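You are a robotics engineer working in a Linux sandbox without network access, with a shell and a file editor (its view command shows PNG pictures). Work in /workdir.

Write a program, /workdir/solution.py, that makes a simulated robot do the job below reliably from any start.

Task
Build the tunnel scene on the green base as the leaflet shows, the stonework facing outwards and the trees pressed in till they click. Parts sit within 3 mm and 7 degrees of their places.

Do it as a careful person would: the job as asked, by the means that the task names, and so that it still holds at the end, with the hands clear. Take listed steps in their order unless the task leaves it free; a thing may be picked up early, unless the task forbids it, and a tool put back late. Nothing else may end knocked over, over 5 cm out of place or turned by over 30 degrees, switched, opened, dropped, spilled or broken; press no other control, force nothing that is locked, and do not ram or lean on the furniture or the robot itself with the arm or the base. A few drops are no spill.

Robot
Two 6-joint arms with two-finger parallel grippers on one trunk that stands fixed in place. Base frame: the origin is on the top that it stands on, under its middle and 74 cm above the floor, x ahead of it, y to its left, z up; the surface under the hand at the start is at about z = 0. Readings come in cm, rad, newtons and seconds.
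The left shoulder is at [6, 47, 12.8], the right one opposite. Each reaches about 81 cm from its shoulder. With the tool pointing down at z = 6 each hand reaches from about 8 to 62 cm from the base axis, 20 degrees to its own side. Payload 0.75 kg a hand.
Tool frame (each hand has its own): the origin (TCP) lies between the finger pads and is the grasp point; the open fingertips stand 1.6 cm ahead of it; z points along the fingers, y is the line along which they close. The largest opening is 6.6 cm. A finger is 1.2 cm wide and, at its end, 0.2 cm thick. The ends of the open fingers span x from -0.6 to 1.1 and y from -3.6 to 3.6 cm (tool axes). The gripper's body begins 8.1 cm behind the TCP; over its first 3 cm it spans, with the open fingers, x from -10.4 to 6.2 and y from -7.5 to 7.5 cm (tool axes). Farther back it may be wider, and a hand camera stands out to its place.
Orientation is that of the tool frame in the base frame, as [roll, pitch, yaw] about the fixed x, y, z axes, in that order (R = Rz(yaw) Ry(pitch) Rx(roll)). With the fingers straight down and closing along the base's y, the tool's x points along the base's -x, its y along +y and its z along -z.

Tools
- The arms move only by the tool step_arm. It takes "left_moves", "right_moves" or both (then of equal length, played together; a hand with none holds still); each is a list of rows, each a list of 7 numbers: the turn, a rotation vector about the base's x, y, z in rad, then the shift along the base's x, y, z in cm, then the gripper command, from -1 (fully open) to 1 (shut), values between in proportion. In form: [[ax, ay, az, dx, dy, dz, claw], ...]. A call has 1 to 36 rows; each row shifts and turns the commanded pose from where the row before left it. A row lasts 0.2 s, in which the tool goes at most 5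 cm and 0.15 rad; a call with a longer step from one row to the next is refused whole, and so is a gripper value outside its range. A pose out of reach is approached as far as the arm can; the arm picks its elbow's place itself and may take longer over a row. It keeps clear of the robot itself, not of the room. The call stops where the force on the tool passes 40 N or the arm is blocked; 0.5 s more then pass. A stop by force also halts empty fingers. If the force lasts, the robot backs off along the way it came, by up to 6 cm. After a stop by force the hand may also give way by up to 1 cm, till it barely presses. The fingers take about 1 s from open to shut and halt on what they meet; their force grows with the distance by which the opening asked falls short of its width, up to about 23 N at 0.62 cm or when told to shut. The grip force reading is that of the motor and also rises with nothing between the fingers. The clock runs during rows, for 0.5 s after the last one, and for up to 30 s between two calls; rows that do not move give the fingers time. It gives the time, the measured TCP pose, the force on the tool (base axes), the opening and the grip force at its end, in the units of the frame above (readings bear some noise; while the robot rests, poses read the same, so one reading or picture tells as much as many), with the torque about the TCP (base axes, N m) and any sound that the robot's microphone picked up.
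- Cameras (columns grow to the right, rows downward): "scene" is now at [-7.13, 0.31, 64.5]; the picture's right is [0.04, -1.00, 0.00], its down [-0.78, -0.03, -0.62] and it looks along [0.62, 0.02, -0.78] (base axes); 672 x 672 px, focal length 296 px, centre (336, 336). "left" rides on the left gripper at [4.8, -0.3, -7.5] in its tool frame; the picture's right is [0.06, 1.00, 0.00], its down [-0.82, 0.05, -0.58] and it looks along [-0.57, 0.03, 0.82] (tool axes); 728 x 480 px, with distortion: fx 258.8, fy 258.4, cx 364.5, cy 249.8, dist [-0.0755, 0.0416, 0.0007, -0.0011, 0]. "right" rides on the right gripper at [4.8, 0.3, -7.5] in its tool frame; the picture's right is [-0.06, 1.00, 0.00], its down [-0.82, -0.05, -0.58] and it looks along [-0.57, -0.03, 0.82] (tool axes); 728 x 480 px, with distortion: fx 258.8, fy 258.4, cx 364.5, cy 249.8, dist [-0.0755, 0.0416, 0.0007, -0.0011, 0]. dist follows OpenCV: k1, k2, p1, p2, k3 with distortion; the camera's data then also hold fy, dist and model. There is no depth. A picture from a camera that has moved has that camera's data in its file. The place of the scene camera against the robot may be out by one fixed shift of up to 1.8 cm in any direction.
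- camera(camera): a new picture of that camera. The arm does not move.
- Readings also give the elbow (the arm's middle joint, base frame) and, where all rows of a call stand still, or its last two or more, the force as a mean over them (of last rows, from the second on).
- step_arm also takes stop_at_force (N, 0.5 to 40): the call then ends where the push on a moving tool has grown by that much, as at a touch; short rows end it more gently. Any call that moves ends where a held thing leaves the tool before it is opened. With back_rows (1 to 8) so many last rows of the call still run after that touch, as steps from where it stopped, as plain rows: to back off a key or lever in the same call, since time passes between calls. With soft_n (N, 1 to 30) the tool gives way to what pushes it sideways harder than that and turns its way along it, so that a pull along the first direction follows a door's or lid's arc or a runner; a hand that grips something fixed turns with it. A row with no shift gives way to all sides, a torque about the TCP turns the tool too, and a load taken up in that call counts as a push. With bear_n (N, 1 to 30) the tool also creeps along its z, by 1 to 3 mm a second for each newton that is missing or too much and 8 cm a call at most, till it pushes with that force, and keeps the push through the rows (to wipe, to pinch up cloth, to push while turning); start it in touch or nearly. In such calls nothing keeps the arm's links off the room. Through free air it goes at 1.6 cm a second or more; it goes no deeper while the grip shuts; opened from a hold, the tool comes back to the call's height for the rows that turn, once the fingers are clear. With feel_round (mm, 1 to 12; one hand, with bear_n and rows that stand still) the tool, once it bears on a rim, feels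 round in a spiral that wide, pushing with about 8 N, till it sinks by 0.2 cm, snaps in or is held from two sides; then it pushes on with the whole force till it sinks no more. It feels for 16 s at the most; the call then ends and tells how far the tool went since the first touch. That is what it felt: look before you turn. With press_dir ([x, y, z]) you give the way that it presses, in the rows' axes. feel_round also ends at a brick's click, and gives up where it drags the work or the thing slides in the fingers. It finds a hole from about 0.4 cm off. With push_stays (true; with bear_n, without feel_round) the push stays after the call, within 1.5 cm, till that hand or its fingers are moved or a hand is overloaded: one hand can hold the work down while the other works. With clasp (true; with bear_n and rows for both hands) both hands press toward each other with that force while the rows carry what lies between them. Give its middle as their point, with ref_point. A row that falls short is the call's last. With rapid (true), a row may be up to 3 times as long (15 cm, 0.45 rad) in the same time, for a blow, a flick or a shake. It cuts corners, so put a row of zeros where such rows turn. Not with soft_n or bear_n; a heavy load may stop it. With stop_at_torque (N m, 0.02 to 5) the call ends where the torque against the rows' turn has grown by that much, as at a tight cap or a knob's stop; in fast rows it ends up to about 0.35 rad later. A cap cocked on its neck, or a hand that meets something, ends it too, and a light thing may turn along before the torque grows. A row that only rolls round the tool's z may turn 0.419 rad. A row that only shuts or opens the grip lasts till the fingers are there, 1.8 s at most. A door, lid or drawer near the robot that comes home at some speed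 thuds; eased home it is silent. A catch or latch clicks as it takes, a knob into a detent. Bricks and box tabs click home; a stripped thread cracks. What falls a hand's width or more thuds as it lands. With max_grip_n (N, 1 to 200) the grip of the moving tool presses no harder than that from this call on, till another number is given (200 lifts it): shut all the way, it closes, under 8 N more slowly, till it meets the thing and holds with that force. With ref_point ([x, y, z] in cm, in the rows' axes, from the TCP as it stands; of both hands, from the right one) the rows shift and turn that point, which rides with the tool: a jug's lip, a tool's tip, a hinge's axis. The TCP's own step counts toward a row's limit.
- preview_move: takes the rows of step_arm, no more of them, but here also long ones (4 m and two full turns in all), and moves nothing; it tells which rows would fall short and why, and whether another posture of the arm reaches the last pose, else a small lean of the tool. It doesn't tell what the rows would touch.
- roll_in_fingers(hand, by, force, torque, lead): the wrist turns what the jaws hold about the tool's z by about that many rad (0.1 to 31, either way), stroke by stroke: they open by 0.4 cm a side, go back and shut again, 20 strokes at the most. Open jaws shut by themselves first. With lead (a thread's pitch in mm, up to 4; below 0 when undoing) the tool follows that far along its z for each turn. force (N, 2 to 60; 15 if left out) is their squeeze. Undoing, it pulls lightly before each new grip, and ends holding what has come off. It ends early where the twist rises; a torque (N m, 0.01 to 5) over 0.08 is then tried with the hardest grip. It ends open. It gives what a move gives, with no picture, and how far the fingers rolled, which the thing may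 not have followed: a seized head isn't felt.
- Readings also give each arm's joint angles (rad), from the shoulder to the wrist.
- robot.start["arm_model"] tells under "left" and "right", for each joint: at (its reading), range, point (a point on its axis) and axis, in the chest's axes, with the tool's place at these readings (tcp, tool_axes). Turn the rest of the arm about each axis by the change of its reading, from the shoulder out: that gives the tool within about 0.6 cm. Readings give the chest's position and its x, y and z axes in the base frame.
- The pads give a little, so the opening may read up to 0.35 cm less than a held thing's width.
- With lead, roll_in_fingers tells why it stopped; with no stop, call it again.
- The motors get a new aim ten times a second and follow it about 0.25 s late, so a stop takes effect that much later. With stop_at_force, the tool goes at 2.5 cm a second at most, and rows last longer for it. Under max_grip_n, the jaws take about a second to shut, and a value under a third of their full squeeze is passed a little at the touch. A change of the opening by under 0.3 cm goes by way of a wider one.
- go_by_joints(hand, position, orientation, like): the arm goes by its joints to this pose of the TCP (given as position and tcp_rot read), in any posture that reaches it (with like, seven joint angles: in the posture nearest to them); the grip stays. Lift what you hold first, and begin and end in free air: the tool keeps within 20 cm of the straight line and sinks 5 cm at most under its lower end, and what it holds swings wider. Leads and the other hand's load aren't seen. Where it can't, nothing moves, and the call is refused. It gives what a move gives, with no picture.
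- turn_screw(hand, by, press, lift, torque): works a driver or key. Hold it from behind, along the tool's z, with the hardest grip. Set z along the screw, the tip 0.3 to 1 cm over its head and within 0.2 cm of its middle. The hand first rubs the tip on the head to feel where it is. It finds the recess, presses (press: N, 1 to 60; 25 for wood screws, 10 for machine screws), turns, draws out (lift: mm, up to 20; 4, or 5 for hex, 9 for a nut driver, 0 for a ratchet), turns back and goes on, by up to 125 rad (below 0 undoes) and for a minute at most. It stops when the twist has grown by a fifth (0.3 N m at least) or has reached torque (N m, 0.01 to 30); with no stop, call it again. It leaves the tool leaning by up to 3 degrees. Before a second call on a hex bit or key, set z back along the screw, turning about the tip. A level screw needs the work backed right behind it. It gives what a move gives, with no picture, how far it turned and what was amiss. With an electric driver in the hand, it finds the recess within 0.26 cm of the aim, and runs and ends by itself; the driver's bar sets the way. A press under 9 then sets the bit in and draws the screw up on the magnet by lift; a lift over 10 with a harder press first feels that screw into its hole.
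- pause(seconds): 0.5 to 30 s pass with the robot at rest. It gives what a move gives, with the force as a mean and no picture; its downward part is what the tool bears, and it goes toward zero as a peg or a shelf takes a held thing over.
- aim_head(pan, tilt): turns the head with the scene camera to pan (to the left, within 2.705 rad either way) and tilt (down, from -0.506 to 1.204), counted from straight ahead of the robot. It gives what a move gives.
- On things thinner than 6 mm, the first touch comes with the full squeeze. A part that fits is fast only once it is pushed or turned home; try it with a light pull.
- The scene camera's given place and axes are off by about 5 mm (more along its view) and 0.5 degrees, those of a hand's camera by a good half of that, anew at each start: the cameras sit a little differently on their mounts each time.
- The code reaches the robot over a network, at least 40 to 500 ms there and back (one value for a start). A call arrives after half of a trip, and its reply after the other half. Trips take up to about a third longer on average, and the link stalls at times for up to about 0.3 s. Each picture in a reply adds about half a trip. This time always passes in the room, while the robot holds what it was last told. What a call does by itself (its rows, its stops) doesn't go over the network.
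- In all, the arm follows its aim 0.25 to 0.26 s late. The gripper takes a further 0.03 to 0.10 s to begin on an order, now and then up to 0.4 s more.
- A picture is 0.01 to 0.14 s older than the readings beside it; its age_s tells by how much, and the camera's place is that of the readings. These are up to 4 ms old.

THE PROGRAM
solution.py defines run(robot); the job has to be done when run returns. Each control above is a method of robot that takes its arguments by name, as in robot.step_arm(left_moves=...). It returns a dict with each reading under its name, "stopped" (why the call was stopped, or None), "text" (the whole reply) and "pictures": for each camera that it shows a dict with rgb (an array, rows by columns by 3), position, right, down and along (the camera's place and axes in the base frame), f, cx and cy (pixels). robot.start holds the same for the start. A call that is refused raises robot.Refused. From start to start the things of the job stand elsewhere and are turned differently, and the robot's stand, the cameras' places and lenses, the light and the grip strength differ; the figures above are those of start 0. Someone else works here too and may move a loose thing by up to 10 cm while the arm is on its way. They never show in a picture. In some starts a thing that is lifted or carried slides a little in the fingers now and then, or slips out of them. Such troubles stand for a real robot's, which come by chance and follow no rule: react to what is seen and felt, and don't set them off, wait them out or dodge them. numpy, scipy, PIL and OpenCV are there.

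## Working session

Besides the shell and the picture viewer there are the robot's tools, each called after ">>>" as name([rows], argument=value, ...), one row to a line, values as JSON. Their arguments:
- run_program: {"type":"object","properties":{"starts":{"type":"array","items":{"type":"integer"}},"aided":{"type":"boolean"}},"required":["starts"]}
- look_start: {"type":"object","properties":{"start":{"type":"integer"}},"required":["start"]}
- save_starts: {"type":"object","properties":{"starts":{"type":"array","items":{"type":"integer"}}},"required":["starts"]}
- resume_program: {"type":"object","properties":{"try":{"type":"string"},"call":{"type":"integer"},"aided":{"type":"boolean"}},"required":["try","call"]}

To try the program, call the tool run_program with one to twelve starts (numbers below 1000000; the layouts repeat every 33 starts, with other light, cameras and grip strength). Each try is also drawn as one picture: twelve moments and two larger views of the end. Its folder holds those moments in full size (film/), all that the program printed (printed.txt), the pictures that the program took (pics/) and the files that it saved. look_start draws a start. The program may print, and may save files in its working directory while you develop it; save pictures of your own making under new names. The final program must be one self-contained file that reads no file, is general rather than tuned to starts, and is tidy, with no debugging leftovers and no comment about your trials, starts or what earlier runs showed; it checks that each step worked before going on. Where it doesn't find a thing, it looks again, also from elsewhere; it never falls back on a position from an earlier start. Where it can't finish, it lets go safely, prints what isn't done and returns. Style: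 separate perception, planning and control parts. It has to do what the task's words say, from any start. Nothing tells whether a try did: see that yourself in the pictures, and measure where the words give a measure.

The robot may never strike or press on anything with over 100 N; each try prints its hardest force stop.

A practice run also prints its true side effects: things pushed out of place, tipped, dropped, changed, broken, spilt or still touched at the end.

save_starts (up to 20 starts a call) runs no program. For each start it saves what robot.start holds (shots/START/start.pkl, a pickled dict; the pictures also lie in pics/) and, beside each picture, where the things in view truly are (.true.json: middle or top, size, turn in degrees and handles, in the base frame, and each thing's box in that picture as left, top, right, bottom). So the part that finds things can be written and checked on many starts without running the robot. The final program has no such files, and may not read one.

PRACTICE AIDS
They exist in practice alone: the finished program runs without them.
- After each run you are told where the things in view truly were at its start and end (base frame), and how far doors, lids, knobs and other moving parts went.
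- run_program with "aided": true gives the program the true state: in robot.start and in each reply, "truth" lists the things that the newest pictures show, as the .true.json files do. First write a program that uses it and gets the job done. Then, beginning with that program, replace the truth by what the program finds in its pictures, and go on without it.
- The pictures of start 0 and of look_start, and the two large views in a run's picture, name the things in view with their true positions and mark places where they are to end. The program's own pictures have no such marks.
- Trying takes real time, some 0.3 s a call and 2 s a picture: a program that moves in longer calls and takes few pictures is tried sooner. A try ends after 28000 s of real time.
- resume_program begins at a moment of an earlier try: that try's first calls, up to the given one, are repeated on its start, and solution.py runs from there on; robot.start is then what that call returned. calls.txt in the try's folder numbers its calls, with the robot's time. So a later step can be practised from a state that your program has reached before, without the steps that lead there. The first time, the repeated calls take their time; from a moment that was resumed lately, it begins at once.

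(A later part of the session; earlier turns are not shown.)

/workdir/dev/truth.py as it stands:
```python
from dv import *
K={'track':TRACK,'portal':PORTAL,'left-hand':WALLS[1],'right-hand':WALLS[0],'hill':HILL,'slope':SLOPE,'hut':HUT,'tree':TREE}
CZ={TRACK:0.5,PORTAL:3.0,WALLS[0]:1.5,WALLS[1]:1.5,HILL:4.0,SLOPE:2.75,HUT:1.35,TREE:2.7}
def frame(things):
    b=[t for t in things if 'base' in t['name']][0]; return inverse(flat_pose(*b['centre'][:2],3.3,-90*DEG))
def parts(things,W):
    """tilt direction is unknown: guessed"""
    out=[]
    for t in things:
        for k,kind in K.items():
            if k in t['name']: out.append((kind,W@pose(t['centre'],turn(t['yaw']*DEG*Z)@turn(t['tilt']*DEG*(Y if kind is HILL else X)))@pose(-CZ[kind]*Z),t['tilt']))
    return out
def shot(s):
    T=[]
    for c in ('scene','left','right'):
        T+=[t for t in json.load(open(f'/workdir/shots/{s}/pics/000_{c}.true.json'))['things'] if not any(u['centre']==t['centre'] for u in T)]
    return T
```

```bash
cd /workdir; ls; wc -l src/*.py; head -30 src/a_geometry.py
```

```text
dev
pics
runs
shots
snap
solution.py
src
start0
v
   256 src/a_geometry.py
   188 src/b_kit.py
   100 src/c_body.py
   303 src/d_perception.py
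   473 src/e_parts.py
   367 src/f_planning.py
   233 src/g_control.py
   416 src/h_job.py
  2336 total
"""Builds the short tunnel scene with two arms.

Units are cm and rad. A pose is a 4 x 4 matrix. The file has six parts: geometry, the kit as
the leaflet shows it, the robot's body, perception, planning, and control with the job itself.
"""
import os
from collections import Counter
from contextlib import suppress
from dataclasses import dataclass, replace
from functools import cache
from itertools import islice, product

os.environ.setdefault("OPENBLAS_NUM_THREADS", "1")

import cv2
import numpy as np
from scipy.spatial import ConvexHull
from scipy.spatial.transform import Rotation

cv2.setNumThreads(1)

# ======================================================================================
# Geometry
# ======================================================================================

X, Y, Z = np.eye(3)
DEG = np.pi / 180
ORIGIN = np.eye(4)
RANDOM = np.random.default_rng(0)
```

```bash
cd /workdir/dev; cat mk.sh; cat py; cat t27.py; cat ed.py; cat ev.sh
```

```text
#!/bin/sh
# builds dev/sol.py (src + hooks); "mk.sh run [extra.py]" also installs it as solution.py
cd /workdir && cat src/*.py dev/hooks.py > dev/sol.py
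[ "$1" = run ] && cat dev/sol.py $2 > solution.py
exit 0
#!/bin/sh
PYTHONPATH=/workdir/dev:$PYTHONPATH exec python "$@"
from truth import *
from types import SimpleNamespace as NS
def tilt(T): return np.arccos(-T[2,2].clip(-1,1))/DEG
def make(s):
    T=shot(s); W=frame(T); w=World(Calibration(W),{h:NS(q=HOME[h],opening=6.6) for h in HANDS}); w.uncharted=False
    w.parts=[Part(k,P) for k,P,t in parts(T,W)]; return w
def step(w,pl,kind,seat,verbose=False,watch=True):
    line=[]; hops=[]; worst=0
    for hop in range(5):
        for h in HANDS: w.arms[h].q=HOME[h]; w.arms[h].opening=6.6
        c=pl.next_carry(kind,seat)
        if not c: line.append('NONE'); break
        hold,st=c; h=hold.hand; A=w.arms[h]; G=hold.part.pose@hold.grasp.pose; A.opening=gape(hold.grasp.grip)
        qs=w.calibration.readings(h,np.array([G,st.pose@hold.grasp.pose])); worst=max(worst,posture_cost(qs).max())
        hops.append('%s%d(%d,%d|%.2f)'%(h[0],hold.part.kind.grips.index(hold.grasp.grip),tilt(G),tilt(st.pose@hold.grasp.pose),qs[:,2].min()))
        if pl.route(h,w.calibration.readings(h,G@pose(-hold.grasp.lead*Z))) is None: line.append('NOROUTE1')
        w.hold=hold; A.q=w.calibration.readings(h,shifted(G,pl.way_up(hold.part)[-1])); A.opening=hold.grasp.grip.width
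        q=w.calibration.readings(h,shifted(st.pose@hold.grasp.pose,st.way_in[0]))
        if pl.route(h,q) is None: line.append('NOROUTE2')
        A.q=q
        if watch:
            v=pl.watch_posts(hold,st)
            if not v: line.append('NOWATCH')
            elif all(pl.route(other(h),x) is None for x in v[:8]): line.append('NOROUTE3')
        w.hold=None; hold.part.pose=st.pose
        if st.seat is seat: hold.part.seat=seat; break
    else: line.append('LOOP')
    if line or verbose or len(hops)>1 or worst>2.5: return '%s%d '%(kind.name[:5],[x is seat for x in kind.seats].index(True))+'+'.join(hops)+' '+' '.join(line)
def play(s,verbose=False):
    w=make(s); pl=Planner(w); t0=time.time(); out=[step(w,pl,kind,seat,verbose) for kind,seat in STEPS]
    print(s,inverse(w.calibration.stand)[:2,3].round(),len(w.parts),'%.0fs'%(time.time()-t0),'; '.join(filter(None,out)),flush=True)
if __name__=='__main__':
    for s in eval(sys.argv[1]): play(s,len(sys.argv)>2)
def sub(f,a,b):
    f='/workdir/src/'+[x for x in __import__('os').listdir('/workdir/src') if x.startswith(f)][0]
    s=open(f).read(); assert s.count(a)==1,(f,s.count(a),a); open(f,'w').write(s.replace(a,b))
#!/bin/sh
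# ev.sh RUN_START [pattern]: the main events of a run
grep -E "${2:-plan|SETBACK|LOSE|VANISH|STRAIGHT|EXAMINE|ABANDON|!!}" /workdir/runs/$(echo $1 | sed s/_/_start/)/trace.txt | sed -E "s/array//g; s/ +/ /g; s/[()',]//g; s/([0-9]\.[0-9])[0-9]/\1/g" | cut -c1-${3:-125}
```

```bash
cd /workdir; sed -i 's/^import os$/import os\nimport re/; s/^from itertools import islice, product$/from itertools import cycle, islice, product, takewhile/' src/a_geometry.py; cat src/f_planning.py
```

```text
# ======================================================================================
# Planning
# ======================================================================================

LIFT = 2.2  # a part is drawn up by this much before it is carried
PARKING_COST = 6.0
CEILING = pose((0, 0, 7.2 - TABLE_TOP))  # the table raised to above anything that may stand on it
HOME = {hand: joint_angles(inverse(SHOULDER[hand]) @ pose((27, 41 * side, 26), np.diag([-1.0, 1, -1])))
        for hand, side in zip(HANDS, SIDES)}


def other(hand):
    return HANDS[1 - HANDS.index(hand)]


def gape(grip):
    """The opening with which the fingers come to a grip and leave it."""
    return min(grip.width + 1.5, WIDE_OPEN)


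def fits(grip, opening):
    """Whether shut fingers with this opening hold a part by a grip."""
    return max(grip.width - 0.6, SHUT) < opening < grip.width + 0.35


@dataclass(eq=False)
class Station:
    """A pose at which a part is taken up or put down."""
    pose: np.ndarray
    way_in: np.ndarray  # offsets in the world through which it passes; at the last one it first touches
    cost: float = 0.0
    seat: np.ndarray = None  # set if it is a seat on the base
    goal: bool = False


@cache
def grasps_of(kind):
    """All ways to take a part: each of its grips from all directions in which the hand has room."""
    grasps = []
    for grip in kind.grips:
        ahead = X if grip.axis @ Z else -Z
        level = np.column_stack([np.cross(grip.axis, ahead), grip.axis, ahead])
        turns = spin(grip.axis, np.arange(48) * 7.5 * DEG)[:, None] @ level @ spin(Z, [0, np.pi])
        poses = pose(grip.point, turns.reshape(-1, 3, 3)) @ pose((-PAD_X, 0, grip.beyond - FINGERTIP))
        hand, part = hand_solids(poses, grip.width + 0.6)[:2] + hand_solids(poses, gape(grip)), [(kind.shape, ORIGIN)]
        for T in poses[(clearance(hand[:4], part, 0.1, 0) > 0.03) & (clearance(hand[4:], part, 0.6, 0.5) > 0.5)]:
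            local = apply(inverse(T), kind.shape.probes)
            deepest = local[abs(local[:, 0] - PAD_X) < 1.0, 2].min()
            grasps.append(Grasp(grip, T, FINGERTIP - deepest + 1.2))
    return grasps


def tool_attitudes(count):
    """Random attitudes in which the tool points more or less down."""
    headings, rolls = spin(Z, RANDOM.uniform(0, 2 * np.pi, (2, count)))
    return headings @ spin(Y, np.pi - RANDOM.uniform(0, 65 * DEG, count)) @ rolls


def posture_cost(q):
    """Grows as the arm nears its full stretch, where it moves coarsely."""
    cost = (0.72 / q[..., 2]) ** 4 + 0.08 * q[..., 5] ** 2 + 0.1 * q[..., 3] ** 2 + (0.35 / q[..., 4]) ** 4
    return np.where(within_limits(q, margin=0.08), cost, np.inf)


def cheapest_chain(costs, stations):
    """The cheapest carries (from, option, to) that lead from the first station to a goal.

    costs[station, option] is the cost of having a hand and grasp at a station.
    """
    arriving = np.array([station.cost for station in stations])
    to_go, levels = np.array([0 if station.goal else np.inf for station in stations]), []
    for _ in range(3):
        onward = costs + (to_go + arriving)[:, None]
        total = costs + onward.min(0)
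        to_go = total.min(1)
        levels.append((to_go[0], total.argmin(1), onward.argmin(0)))
    count = min(range(3), key=lambda level: levels[level][0])
    if np.isinf(levels[count][0]):
        return np.inf, []
    chain, here = [], 0
    for _, option, there in levels[count::-1]:
        chain.append((here, option[here], there[option[here]]))
        here = chain[-1][2]
    return levels[count][0], chain


class Planner:
    """Chooses grasps, places to put a part down for a new grasp, viewpoints and routes."""

    def __init__(self, world):
        self.world, self.calibration = world, world.calibration
        self.failures = []  # (hand, tool pose) at which taking up or putting down has gone wrong

    # ---- grasps and stations

    def next_carry(self, kind, seat):
        """The next carry that serves to fill a seat, as (hold, station), or None.

        If a part is held already, the carry begins with that hold. Parts that are in the way are put aside first.
        """
        world, goal = self.world, replace(self._seat_station(kind, seat), cost=0, goal=True)
        on_seat = self._parts_near(kind, goal.pose, 0.05)
        if world.hold:
            usable = world.hold.part.kind is kind and not on_seat
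            return usable and self._carry_to(goal, [world.hold.part]) or self.carry_aside(world.hold.part)
        parts = [part for part in on_seat or world.loose_parts(kind) if part.kind is kind]
        carry = len(on_seat) < 2 and parts and self._carry_to(goal, parts)
        places = [goal.pose] + [part.pose for part in parts]
        for part in on_seat + [part for T in places for part in self._parts_near(kind, T, 4) if parts and part not in parts]:
            carry = carry or self.carry_aside(part)
        return carry or None

    def carry_aside(self, part):
        """A carry of a part to any safe place, or None."""
        goals = [replace(station, goal=True) for station in self._parking(part, leaving=True) if station.seat is None]
        return self._best_carry(part, goals)[1]

    def _carry_to(self, goal, parts):
        plans = [self._best_carry(part, [goal]) for part in parts]
        if min(cost for cost, _ in plans) > PARKING_COST + 1:
            plans = [self._best_carry(part, [goal] + self._parking(part)) for part in parts]
        return min(plans, key=lambda plan: plan[0])[1]

    def _parts_near(self, kind, T, distance):
        """The loose parts that lie within some distance of a part at a given pose."""
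        return [part for part in self.world.loose_parts() if part not in map(self.world.load, HANDS)
                and clearance([(kind.shape, T[None])], [(part.kind.shape, part.pose)], distance)[0] < distance]

    def way_up(self, part):
        """The offsets through which a part is lifted: straight out of any slot, then away from close neighbours."""
        ends = LIFT * Z + np.vstack([0 * X, 0.9 * spin(Z, np.arange(8) * np.pi / 4) @ X])
        room = clearance([(part.kind.shape, shifted(part.pose, ends))], self.world.things(but=part), 0.8)
        return np.array([TAB * Z, ends[room.argmax()]])

    def _seat_station(self, kind, seat, yaw=0.0):
        T = self.calibration.base() @ seat
        return Station(T @ flat_pose(0, 0, 0, yaw), kind.way_in @ T[:3, :3].T, PARKING_COST, seat)

    def _parking(self, part, leaving=False):
        """Free places for a part in the rack, on the base and on flat ground, its own unless it is to leave that."""
        world, kind, held = self.world, part.kind, part if self.world.hold or not leaving else None
        stations = [Station(T, np.outer([2.6, TAB], Z), PARKING_COST + 1) for T in kind.perches if kind is not TRACK]
        alike = [plate for plate in PLATES if plate is kind or {plate, kind} == set(WALLS)]
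        stations += [self._seat_station(plate, slot, yaw) for plate in alike for slot in plate.seats for yaw in (0, np.pi)]
        stations = [s for s in stations if clearance([(kind.shape, s.pose[None])], world.things(but=held), 0.1)[0] > 0.05]
        kept_free = [(due.shape, self.calibration.base() @ seat) for due, seat in world.open_steps()]
        return stations + self._flat_places(kind, world.solids(but=held) + kept_free)

    def _flat_places(self, kind, solids):
        """For each way in which a part can lie, the best level and roomy places between the two arms."""
        cell, eye = 0.5, np.array([0, -10, 1000.0])
        points = grid(np.arange(-24, 24, cell), np.arange(-32, 11, cell), 0.0)
        reach, material = (a.reshape(points.shape[:2]) for a in cast(solids, eye, points.reshape(-1, 3) - eye))
        heights = np.float32((1 - reach) * eye[2])
        firm = np.where((material == MAT) | (material == GRASS) | (heights < TABLE_TOP + 0.05), heights, -9)
        far = np.max([length((points - self.calibration.footing(hand)[:3, 3])[..., :2]) for hand in HANDS], 0)
        crowding = np.minimum(cv2.dilate(heights, cv2.getStructuringElement(cv2.MORPH_ELLIPSE, (29, 29))) - heights, 8)

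        def footprint(corners, margin):
            outline = cv2.convexHull(np.int32(np.round(corners[:, :2] / cell)) + 22)
            return widened(cv2.fillConvexPoly(np.zeros((45, 45), np.uint8), outline, 1), margin / cell).astype(np.uint8)

        stations = []
        for (rank, up), yaw in product(enumerate(kind.rests), np.arange(12) * 30 * DEG):
            lying = pose(rotation=turn(yaw * Z) @ swing(up, Z)) @ pose(-kind.shape.middle)
            corners = apply(lying, kind.shape.corners)
            low = corners[:, 2].min()
            uneven = (cv2.dilate(heights, footprint(corners, 1.0), borderValue=99)
                      - cv2.erode(firm, footprint(corners[corners[:, 2] < low + 0.15], 0.5)))
            dislike = np.where(uneven < 0.05, far + crowding, np.inf)
            for _ in range(2):
                best = np.unravel_index(dislike.argmin(), dislike.shape)
                if np.isfinite(dislike[best]):
                    stations.append(Station(shifted(lying, points[best] + (heights[best] - low) * Z),
                                            np.outer([1.6, 0], Z), PARKING_COST + min(rank, 1)))
                dislike[length(points - points[best]) < 10] = np.inf
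        return stations

    def _best_carry(self, part, stations):
        """The cost of the best chain of carries that takes a part to a goal among the stations, and its first carry.

        Reach is worked out for all grasps at all stations, room only for those that come into question.
        """
        hold, kind = self.world.hold, part.kind
        stations = [Station(part.pose, self.way_up(part)[::-1], np.inf), *stations]
        grasps = grasps_of(kind) * (not hold or len(stations) > 2) + ([hold.grasp] if hold else [])
        twins = pose(rotation=spin(Z, np.arange(kind.symmetry) * 2 * np.pi / kind.symmetry))
        tools = twins[:, None] @ np.array([grasp.pose for grasp in grasps])
        costs = np.array([[self._reach_costs(hand, station, tools, grasps) for hand in HANDS]
                          for station in stations])
        checked = np.isinf(costs)
        if hold:
            costs[0], checked[0] = np.inf, True
            costs[0, HANDS.index(hold.hand), 0, -1] = 0
        while True:
            cost, chain = cheapest_chain(costs.min(2).reshape(len(stations), -1), stations)
            ends = [(a, b, *divmod(option, len(grasps))) for here, option, there in chain for a, b in ((there, here), (here, there))]
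            unchecked = [(a, b, h) for a, b, h, g in ends if not checked[a, h, costs[a, h, :, g].argmin(), g]]
            if not unchecked:
                break
            a, b, h = unchecked[-1]
            through = np.where(checked[a, h], np.inf, costs[a, h] + np.minimum(costs[b, h].min(0), 50))
            batch = np.argsort(through, axis=None)[:min(40, np.isfinite(through).sum())]
            k, g = np.unravel_index(batch, through.shape)
            costs[a, h, k, g] += self._room_costs(HANDS[h], part, stations[a], tools[k, g], [grasps[i] for i in g])
            checked[a, h, k, g] = True
        if not chain:
            return cost, None
        here, option, there = chain[0]
        h, g = divmod(option, len(grasps))
        first, last = (costs[end, h, :, g].argmin() for end in (here, there))
        return cost, (Hold(HANDS[h], part, replace(grasps[g], pose=tools[first, g])),
                      replace(stations[there], pose=stations[there].pose @ twins[last - first]))

    def _reach_costs(self, hand, station, tools, grasps):
        """What it costs to bring the tool to each of the poses at a station, with the ways in and out."""
        tools = station.pose @ tools
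        tilts = np.arccos(np.clip(-tools[..., 2, 2], -1, 1))
        chosen = np.nonzero(tilts < 66 * DEG)
        T, leads = tools[chosen], np.array([grasp.lead for grasp in grasps])[chosen[1]]
        ways = [T, T @ pose(-leads[:, None] * Z), shifted(T, station.way_in[0])]
        costs = np.full(tilts.shape, np.inf)
        failed = sum(np.exp(-(((T - there)[:, :3] * (1.3, 1.3, 1.3, 0.3)) ** 2).sum((1, 2)))
                     for used, there in self.failures if used == hand)
        costs[chosen] = (posture_cost(self.calibration.readings(hand, np.array(ways))).max(0)
                         + np.where(failed < 3.5, 4 * np.maximum(failed - 1, 0) ** 2, np.inf))
        return costs + (tilts / (35 * DEG)) ** 2 + np.array([grasp.grip.cost for grasp in grasps]) / 2

    def _room_costs(self, hand, part, station, tools, grasps):
        """What the nearness of other things adds to the cost of tool poses at a station.

        The open hand comes and goes along its fingers, the shut one along the station's way in.
        """
        world, tools = self.world, station.pose @ tools
        leads, gapes, widths = np.array([(grasp.lead, gape(grasp.grip), grasp.grip.width) for grasp in grasps]).T
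        ways = [tools @ pose(-share * leads[:, None] * Z) for share in (0, 0.5, 1)]
        ways += [shifted(tools, offset) for offset in (0, *station.way_in)]
        q = self.calibration.readings(hand, np.concatenate(ways))
        openings = np.concatenate([gapes] * 3 + [widths - 0.6] * (len(ways) - 3))[:, None]
        arm, things = world.arm(hand, q, openings), world.things(but=part)
        fingers, body, sunken_ground = arm[:2], arm[2:4], [(shape, shifted(T, -0.8 * Z)) for shape, T in world.ground()]

        def cost(room, least, enough):
            room = np.minimum(room.reshape(len(ways), -1).min(0), enough)
            return np.where(room > least, 4 * ((enough - room) / (enough - least)) ** 2, np.inf)

        rules = ((fingers, things, 0.15, 0.9), (fingers, sunken_ground, 0.5, 0.9), (fingers, world.fixtures(), 0.3, 1.5),
                 (body, world.fixtures(), 1.4, 3), (body, things + world.ground(), 0.8, 2))
        return cost(room_to_foot(q, openings), 0, 1.2) + sum(cost(clearance(links, solids, enough, least), least, enough)
                                                             for links, solids, least, enough in rules)

    def off_the_ground(self, tool, opening):
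        """A tool pose, raised if the fingertips would touch the ground there."""
        room = clearance(hand_solids(tool[None], opening)[:2], self.world.ground(), 0.1)[0]
        return shifted(tool, (0.1 - room) * Z)

    def righting_push(self, part, upright):
        """A hand, and the poses through which its shut fingers come down beside a leaning portal and push it upright."""
        outward = upright[:3, 1] * np.sign(part.pose[:3, 2] @ upright[:3, 1])
        spot = apply(upright, max((grip.point for grip in part.kind.grips), key=lambda point: point[2]))
        turns = tool_attitudes(1500)
        turns = turns[turns[..., 2] @ outward < -0.36]
        tip_radii = abs(outward @ turns) @ (0.5, 0.18, 0)
        ends = pose(spot + np.outer(tip_radii + 0.25, outward), turns) @ pose((-PAD_X, 0, -FINGERTIP))
        ways = np.array([shifted(ends, 2 * outward + 3 * Z), shifted(ends, 2 * outward), ends])
        q = np.array([self.calibration.readings(hand, ways) for hand in HANDS])
        costs, solids = posture_cost(q).max(1) + 6 * turns[:, 2, 2], self.world.solids(but=part)
        for h, k in zip(*np.unravel_index(np.argsort(costs, axis=None)[:np.isfinite(costs).sum()], costs.shape)):
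            arm = self.world.arm(HANDS[h], q[h, :, k], 0)
            if clearance(arm[:2], solids, 0.5).min() > 0.4 and clearance(arm[2:4], solids, 1.5).min() > 1.4:
                return HANDS[h], ways[:, k]
        return None

    # ---- viewpoints

    def viewpoints(self, hand, target, distances, dislike, obstacles=()):
        """Postures with room around them from which a hand's camera faces a point, best first, with the camera's places.

        `dislike` gives a cost for each direction from the point to the camera.
        """
        count = 2500
        turns = tool_attitudes(count)
        toward = -(turns @ spin(Y, RANDOM.uniform(-52 * DEG, -14 * DEG, count)))[..., 2]
        spans = RANDOM.uniform(*distances, count)
        eyes = target + spans[:, None] * toward
        q = self.calibration.readings(hand, pose(eyes - turns @ CAMERA_MOUNT[hand][:3, 3], turns))
        costs = 0.3 * posture_cost(q) + 0.6 * abs(q - self.world.arms[hand].q).max(1) + spans / 6 + dislike(toward)
        best = np.argsort(costs)[:np.isfinite(costs).sum()]
        for first in range(0, len(best), 100):
            batch = best[first:first + 100]
            for k in batch[self.room(hand, q[batch], 2.5, 2.4, obstacles) > 2.4]:
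                yield q[k], eyes[k]

    def watch_posts(self, hold, station):
        """Postures from which the free hand sees a held part going into a station, best first."""
        shape, hand = hold.part.kind.shape, hold.hand
        tool = station.pose @ hold.grasp.pose
        tools = [self.world.tool(hand), shifted(tool, station.way_in[-1]), tool @ pose(-hold.grasp.lead * Z)]
        arms = [self.world.arm(hand, self.calibration.readings(hand, T)) for T in tools]
        low = shifted(station.pose, station.way_in[-1])
        points, solids = apply(low, shape.points[::3]), self.world.solids(but=hold.part) + arms[1]

        def dislike(toward):
            return 3 * (1 - abs(toward @ tool[:3, 1])) + 4 * (toward[..., 2] - 0.5) ** 2

        def worth(view):
            rays = points - view[1]
            reach, behind = cast(solids, view[1], rays)
            shown = np.minimum(reach, cast([(shape, low)], view[1], rays)[0]) > 0.99
            telling = np.mean(shown * np.where((behind == shape.material[::3]) | (behind == ROBOT), 0.3, 1))
            return np.log(telling + 1e-3) - 0.3 * dislike(unit(-rays.mean(0))) - np.log(length(rays.mean(0)))

        near = 9 + 1.3 * shape.radius
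        views = self.viewpoints(other(hand), apply(low, shape.middle) + station.way_in[0] / 3, (near, near + 14), dislike,
                                [solid for arm in arms for solid in arm[3::-1]])
        return [q for q, _ in sorted(islice(views, 40), key=worth, reverse=True)]

    # ---- routes

    def room(self, hand, q, enough, hopeless=-np.inf, obstacles=()):
        """For each posture, how far an arm and its load keep from everything else, up to `enough`."""
        world, hold = self.world, self.world.hold
        load, links = world.load(hand), world.arm(hand, q)[:4]
        if load:
            links.append((load.kind.shape, self.calibration.tool(hand, q) @ inverse(hold.grasp.pose)))
        solids = [*obstacles, *world.arm(other(hand)), *world.solids(but=load)] + [(TABLE, CEILING)] * world.uncharted
        return np.minimum(clearance(links[::-1], solids, enough, hopeless),
                          2 * room_to_foot(q, world.arms[hand].opening))

    def route(self, hand, goal, tries):
        """The roomiest of some paths that lead an arm to a goal, and whether it has room enough."""
        best, least_lack = None, np.inf
        for path in islice(self._paths(hand, np.array([self.world.arms[hand].q, goal])), tries):
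            if within_limits(path[2:], margin=-0.04).all():
                room = self.room(hand, path, 2.2)
                gone = np.cumsum([0, *length(np.diff(tool_pose(path)[:, :3, 3], axis=0))])
                needed = np.minimum(np.minimum(room[0] + 0.2 * np.maximum(gone - 3, 0),
                                               room[-1] + 0.2 * np.maximum(gone[-1] - gone - 3, 0)), 2.2)
                if (room > needed - 0.15).all():
                    return path, True
                lack = ((needed - room) / np.maximum(0.6 * needed, 0.15)).max()
                if lack < least_lack - 0.05:
                    best, least_lack = path, lack
        return best, least_lack < 1

    def _paths(self, hand, ends):
        """Paths between two postures that go up, across and down: plain ones first, then ones with random detours."""
        tools = self.calibration.tool(hand, ends)
        heights, plain = tools[:, 2, 3], ((0, 0), (3, 0), (6, 0), (10, 0), (15, 0), (6, 1), (15, 1))
        for k, (rise, by_home) in enumerate(cycle(plain)):
            detours = RANDOM.normal(size=(3, 6)) * RANDOM.choice((0, 0.3), (3, 1)) * (k >= len(plain))
            climbs = np.maximum(min(heights.min() + rise + 0.4 * np.ptp(heights), 28) - heights, 0)
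            legs = []
            for T, q, climb_by, slant in zip(tools, ends, climbs, detours):
                offsets = np.outer(np.linspace(0, climb_by, 6)[1:], (*slant[:2], 1))
                leg = self.calibration.readings(hand, shifted(T, offsets), min(q[2], 0.55))
                legs.append([q, *takewhile(lambda posture: within_limits(posture, margin=-0.02), leg)])
            middle = HOME[hand] if by_home else (legs[0][-1] + legs[1][-1]) / 2
            yield densified(np.array([*legs[0], middle + detours[2], *legs[1][::-1]]), 0.05)


def densified(path, step):
    """A path of postures with more put in between, so that no joint turns by more than `step` at once."""
    return np.vstack([np.linspace(a, b, int(abs(b - a).max() / step) + 1, endpoint=False)
                      for a, b in zip(path, path[1:])] + [path[-1:]])
```

```bash
cd /workdir; cat src/g_control.py
```

```text
# ======================================================================================
# Control: moving the soft arms
# ======================================================================================

FAST, LADEN, SLOW, CREEP = 4.5, 3.0, 1.2, 0.15  # paces, in cm a row


class Setback(Exception):
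    """A step has not gone as planned; the job looks again and plans anew."""


class Link:
    """The connection to the robot, with its newest readings. It passes the sounds of catches on to a listener."""

    def __init__(self, robot):
        self.robot, self.readings, self.listener = robot, robot.start, lambda hand, sound: None
        self.arms = {hand: Arm(self, hand) for hand in HANDS}

    def step(self, hand, rows):
        """Plays rows; tells whether all of them were in reach."""
        try:
            self.readings = self.robot.step_arm(**{hand + "_moves": rows})
        except self.robot.Refused as refusal:
            raise Setback(f"a move was refused: {refusal}") from refusal
        for sound in re.findall("snap|click|pop", str(self.readings.get("heard"))):
            self.listener(hand, sound)
        if self.readings["stopped"]:
            for arm in self.arms.values():
                arm.guess_command(arm.q)
            raise Setback(self.readings["stopped"])
        return "out of reach" not in self.readings["text"]

    def picture(self, name):
        picture = Picture(name, self.robot.camera(camera=name)["pictures"][name])
        if name in HANDS:
            self.arms[name].note_camera_place(picture.reported)
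        return picture


class Arm:
    """One arm. Its motors' aims are set so as to make up for gravity and for friction in the joints.

    Rows only shift the commanded pose, which can't be read, so the belief about it is corrected after free moves.
    """

    FRICTION = np.array([0.0050, 0.0105, 0.0080, 0.0030, 0.0035, 0.0050])
    SOFTNESS = np.array([0, 3.8, 4.5, 36, 22, 33]) * 1e-5  # rad for each N cm
    ROWS_PER_CALL = 36

    def __init__(self, link, hand):
        self.link, self.hand = link, hand
        self.claw, self.reading_errors = -1.0, []
        self.guess_command(self.q + self.sag(self.q))

    def guess_command(self, aims):
        """Sets the belief about the commanded pose from the motors' likely aims."""
        self.command, self.free_moves = tool_pose(aims), 0

    def _reading(self):
        position, angles = (self.link.readings[self.hand + key] for key in ("_position", "_tcp_rot"))
        return pose(position, Rotation.from_euler("xyz", angles).as_matrix())

    def note_camera_place(self, reported):
        """The reading of the tool is off by a fixed shift from what the camera's reported place implies."""
        self.reading_errors.append(gap(self._reading(), reported @ inverse(CAMERA_MOUNT[self.hand]))[:3])

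    @property
    def q(self):
        error = np.mean(self.reading_errors or [0], axis=0)
        return joint_angles(inverse(SHOULDER[self.hand]) @ shifted(self._reading(), -error))

    @property
    def opening(self):
        return self.link.readings[self.hand + "_opening"]

    @staticmethod
    def sag(q):
        """How far each motor has to aim past a joint angle to hold it against gravity."""
        upper, fore, tool = (T[..., :3, :] for T in link_poses(q))
        hand = tool[..., 2] - 0.1 * tool[..., 0]
        levers = [np.vecdot(v, np.cross(upper[..., 1], Z)) for v in (fore[..., 3] / FOREARM, fore[..., 2], hand)]
        twists = [np.vecdot(np.cross(Z, hand), axis) for axis in (fore[..., 2], fore[..., 1], tool[..., 2])]
        return -1e-3 * np.stack([0 * levers[0], 18.5 * levers[0] + 8.3 * levers[1] + 1.6 * levers[2],
                                 10.1 * levers[1] + 0.8 * levers[2],
                                 10.9 * twists[0], 6.7 * twists[1], 9.8 * twists[2]], -1)

    def give(self, force):
        """How far the joints give way when the tool presses straight down with some force."""
        heights = tool_pose(self.q + 1e-5 * np.eye(7, 6, -1))[:, 2, 3]
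        return force * self.SOFTNESS * (heights[1:] - heights[0]) * 1e5

    def _send(self, poses):
        """Leads the commanded pose through the given ones, a row each unless the step is too long for that."""
        aims = [self.command]
        for T in poses:
            aims.extend(between(aims[-1], T, int(stride(gap(T, aims[-1])) / 4.9) + 1))
        for first in range(0, len(aims) - 1, self.ROWS_PER_CALL):
            batch = np.array(aims[first:first + self.ROWS_PER_CALL + 1])
            steps = gap(batch[1:], batch[:-1]).tolist()
            in_reach = self.link.step(self.hand, [[*step[3:], *step[:3], self.claw] for step in steps])
            self.command, holding = batch[-1], self.q + self.sag(self.q)
            if not in_reach or stride(gap(self.command, tool_pose(holding))) > 4:
                self.guess_command(holding)
                raise Setback(f"the {self.hand} arm hasn't got to where it was sent")

    def follow(self, path, pace, touching=False):
        """Goes through a list of joint readings and comes to rest with no joint about to slip."""
        path = densified(np.vstack([self.q, path]), 0.02)
        rows_gone = np.cumsum([0, *stride(gap(tool_pose(path[1:]), tool_pose(path[:-1]))) / pace + 1e-9])
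        count = 1 if rows_gone[-1] < 0.4 else int(rows_gone[-1] + 2.5)
        speeds = np.minimum(1, np.minimum(0.5 * np.arange(1, count + 1), 0.35 * np.arange(count, 0, -1)))
        marks = np.cumsum(speeds) / speeds.sum() * rows_gone[-1]
        wanted = np.column_stack([np.interp(marks, rows_gone, joint) for joint in path.T])
        lean, aims = np.zeros(6), []
        for before, q in zip([path[0], *wanted], wanted):
            lean = np.clip(lean + (q - before) / 0.0006, -1, 1)
            aims.append(q + self.sag(q) + lean * self.FRICTION)
        rest = path[-1] + self.sag(path[-1])
        self._send(tool_pose(np.array(aims + [aims[-1]] * 2 + [rest])))
        moved = np.ptp(path, axis=0) > 0.02
        if moved.any() and not touching:
            self.free_moves += 1
            error = np.clip(self.q - path[-1], -0.03, 0.03) * moved
            self.command = tool_pose(rest + error / min(self.free_moves, 5))

        self.claw = float(np.clip(1 - 2 * opening / WIDE_OPEN, -1, 1))
        self._send([self.command] * 2)


def stride(steps):
    """The size of steps in cm, with a turn counted like the shift that takes as long."""
    return np.maximum(length(steps[..., :3]), 33 * length(steps[..., 3:]))


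class Pilot:
    """Moves the hands to poses in the world."""

    HOVER = 0.45  # the height over a narrow place at which a part is lined up
    LIGHT_PUSH = 0.7  # aiming so far past what stops the tool presses it with some 5 N

    def __init__(self, world, planner):
        self.world, self.planner, self.arms, self.calibration = world, planner, world.arms, world.calibration

    def travel(self, hand, postures, tries=7):
        """Goes to the first of the postures to which there is a way; tells whether there was one."""
        for q in islice(postures, 8):
            path, free = self.planner.route(hand, q, tries)
            if free:
                self.arms[hand].follow(path, LADEN if self.world.load(hand) else FAST)
                return True
        return False

    def travel_to(self, hand, T):
        if not self.travel(hand, [self.calibration.readings(hand, T)], tries=50):
            raise Setback(f"there is no free way for the {hand} hand")

    def go_home(self, hand):
        """Takes an empty hand out of the way, slowly if room is tight, and opens it."""
        if abs(self.arms[hand].q - HOME[hand]).max() > 0.05:
            path, free = self.planner.route(hand, HOME[hand], tries=50)
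            if path is None:
                raise Setback(f"there is no way back for the {hand} hand")
            self.arms[hand].follow(path, FAST if free else SLOW, touching=not free)
        if self.arms[hand].claw > -1:
            self.arms[hand].set_grip(WIDE_OPEN)

    def glide(self, hand, *goals, touching=False, pace=SLOW):
        """Takes the tool slowly along straight lines."""
        corners = [self.world.tool(hand), *goals]
        path = self.calibration.readings(hand, np.concatenate([between(A, B, 6) for A, B in zip(corners, goals)]), 0.45)
        if not within_limits(path, margin=-0.06).all() or abs(np.diff([self.arms[hand].q, *path], axis=0)).max() > 0.4:
            raise Setback(f"the {hand} arm is at the end of its reach")
        self.arms[hand].follow(path, pace, touching)

    def trim(self, hand, goal, point, height_slack=0.15):
        """Brings a point of the tool frame closely to where it is at the goal pose.

        The three big joints move in jerks, so small misses are taken out by a slight lean of the wrist.
        """
        slack = np.array([0.025, 0.025, height_slack / 2, 0.012, 0.012, 0.004])
        if stride(gap(goal, self.world.tool(hand))) > 1.0:
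            self.glide(hand, goal)
        for attempt in range(7):
            q = self.arms[hand].q
            poses = self.calibration.tool(hand, q + 1e-5 * np.eye(7, 6, -1)) @ pose(point)
            miss, J = gap(goal @ pose(point), poses[0]) / slack, (gap(poses[1:], poses[0]) / slack).T * 1e5
            if abs(miss).max() < 2.0 + 0.3 * attempt:
                return
            options = []
            for big in product((0, 1), repeat=3):
                step = np.linalg.lstsq(np.vstack([J * (*big, 1, 1, 1), 10 * np.eye(6)]), [*miss, *[0] * 6])[0]
                options.append((length(J @ step - miss) ** 2 + (1 + 0.5 * attempt) * sum(big), step))
            step = min(options, key=lambda option: option[0])[1]
            self.arms[hand].follow([q + step / max(abs(step).max() / 0.08, 1)], SLOW, touching=True)
        if (abs(apply(goal, point) - apply(self.world.tool(hand), point)) > 0.3 + 2 * slack[:3]).any():
            raise Setback(f"the {hand} hand is held up")

    def lower(self, hand, start, end):
        """Lowers the tool along a line in short steps, so that it only presses lightly on what may stop it.

        Gives the height over the end that is left.
        """
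        line, stalls = gap(start, end), 0
        height = gap(self.world.tool(hand), end)[2]
        while height > 0.15 and stalls < 2:
            step = min(height, self.LIGHT_PUSH)
            aside = line[:3] * (1, 1, 0) * np.clip((height - step) / line[2], 0, 1)
            self.glide(hand, shifted(end, aside + (height - step) * Z), touching=True)
            before, height = height, gap(self.world.tool(hand), end)[2]
            stalls += before - height < 0.3 * step
        return height

    def press(self, hand, goal, point, force, radius=0.0):
        """Presses down toward a goal with some newtons, while a point of the tool frame circles and twists over it."""
        phases = np.linspace(0, 4 * np.pi, 25 if radius else 1)
        sizes = radius * np.minimum(1, np.minimum(phases, phases[::-1]) / 1.5)
        steps = np.outer(sizes * np.cos(phases), (1, 0, 0, 0, 0, 0)) + np.outer(sizes * np.sin(phases), (0, 1, 0, 0, 0, 0.04))
        steps[:, 2] = gap(self.world.tool(hand), goal)[2] - 0.15
        path = self.calibration.readings(hand, nudged(goal @ pose(point), steps) @ pose(-point))
        self.arms[hand].follow(path - self.arms[hand].give(force), 0.35, touching=True)

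    def shoulder_arc(self, hand, point):
        """The shift of a point of the tool frame, and the turn of the joints, per cm that the shoulder alone lifts it."""
        joints = np.eye(6)[1]
        places = apply(self.calibration.tool(hand, self.arms[hand].q + np.outer([0, 1e-4], joints)), point)
        shift = (places[1] - places[0]) * 1e4
        return shift / shift[2], joints / shift[2]

    def relax(self, hand):
        self.arms[hand].follow([self.arms[hand].q], SLOW, touching=True)
```

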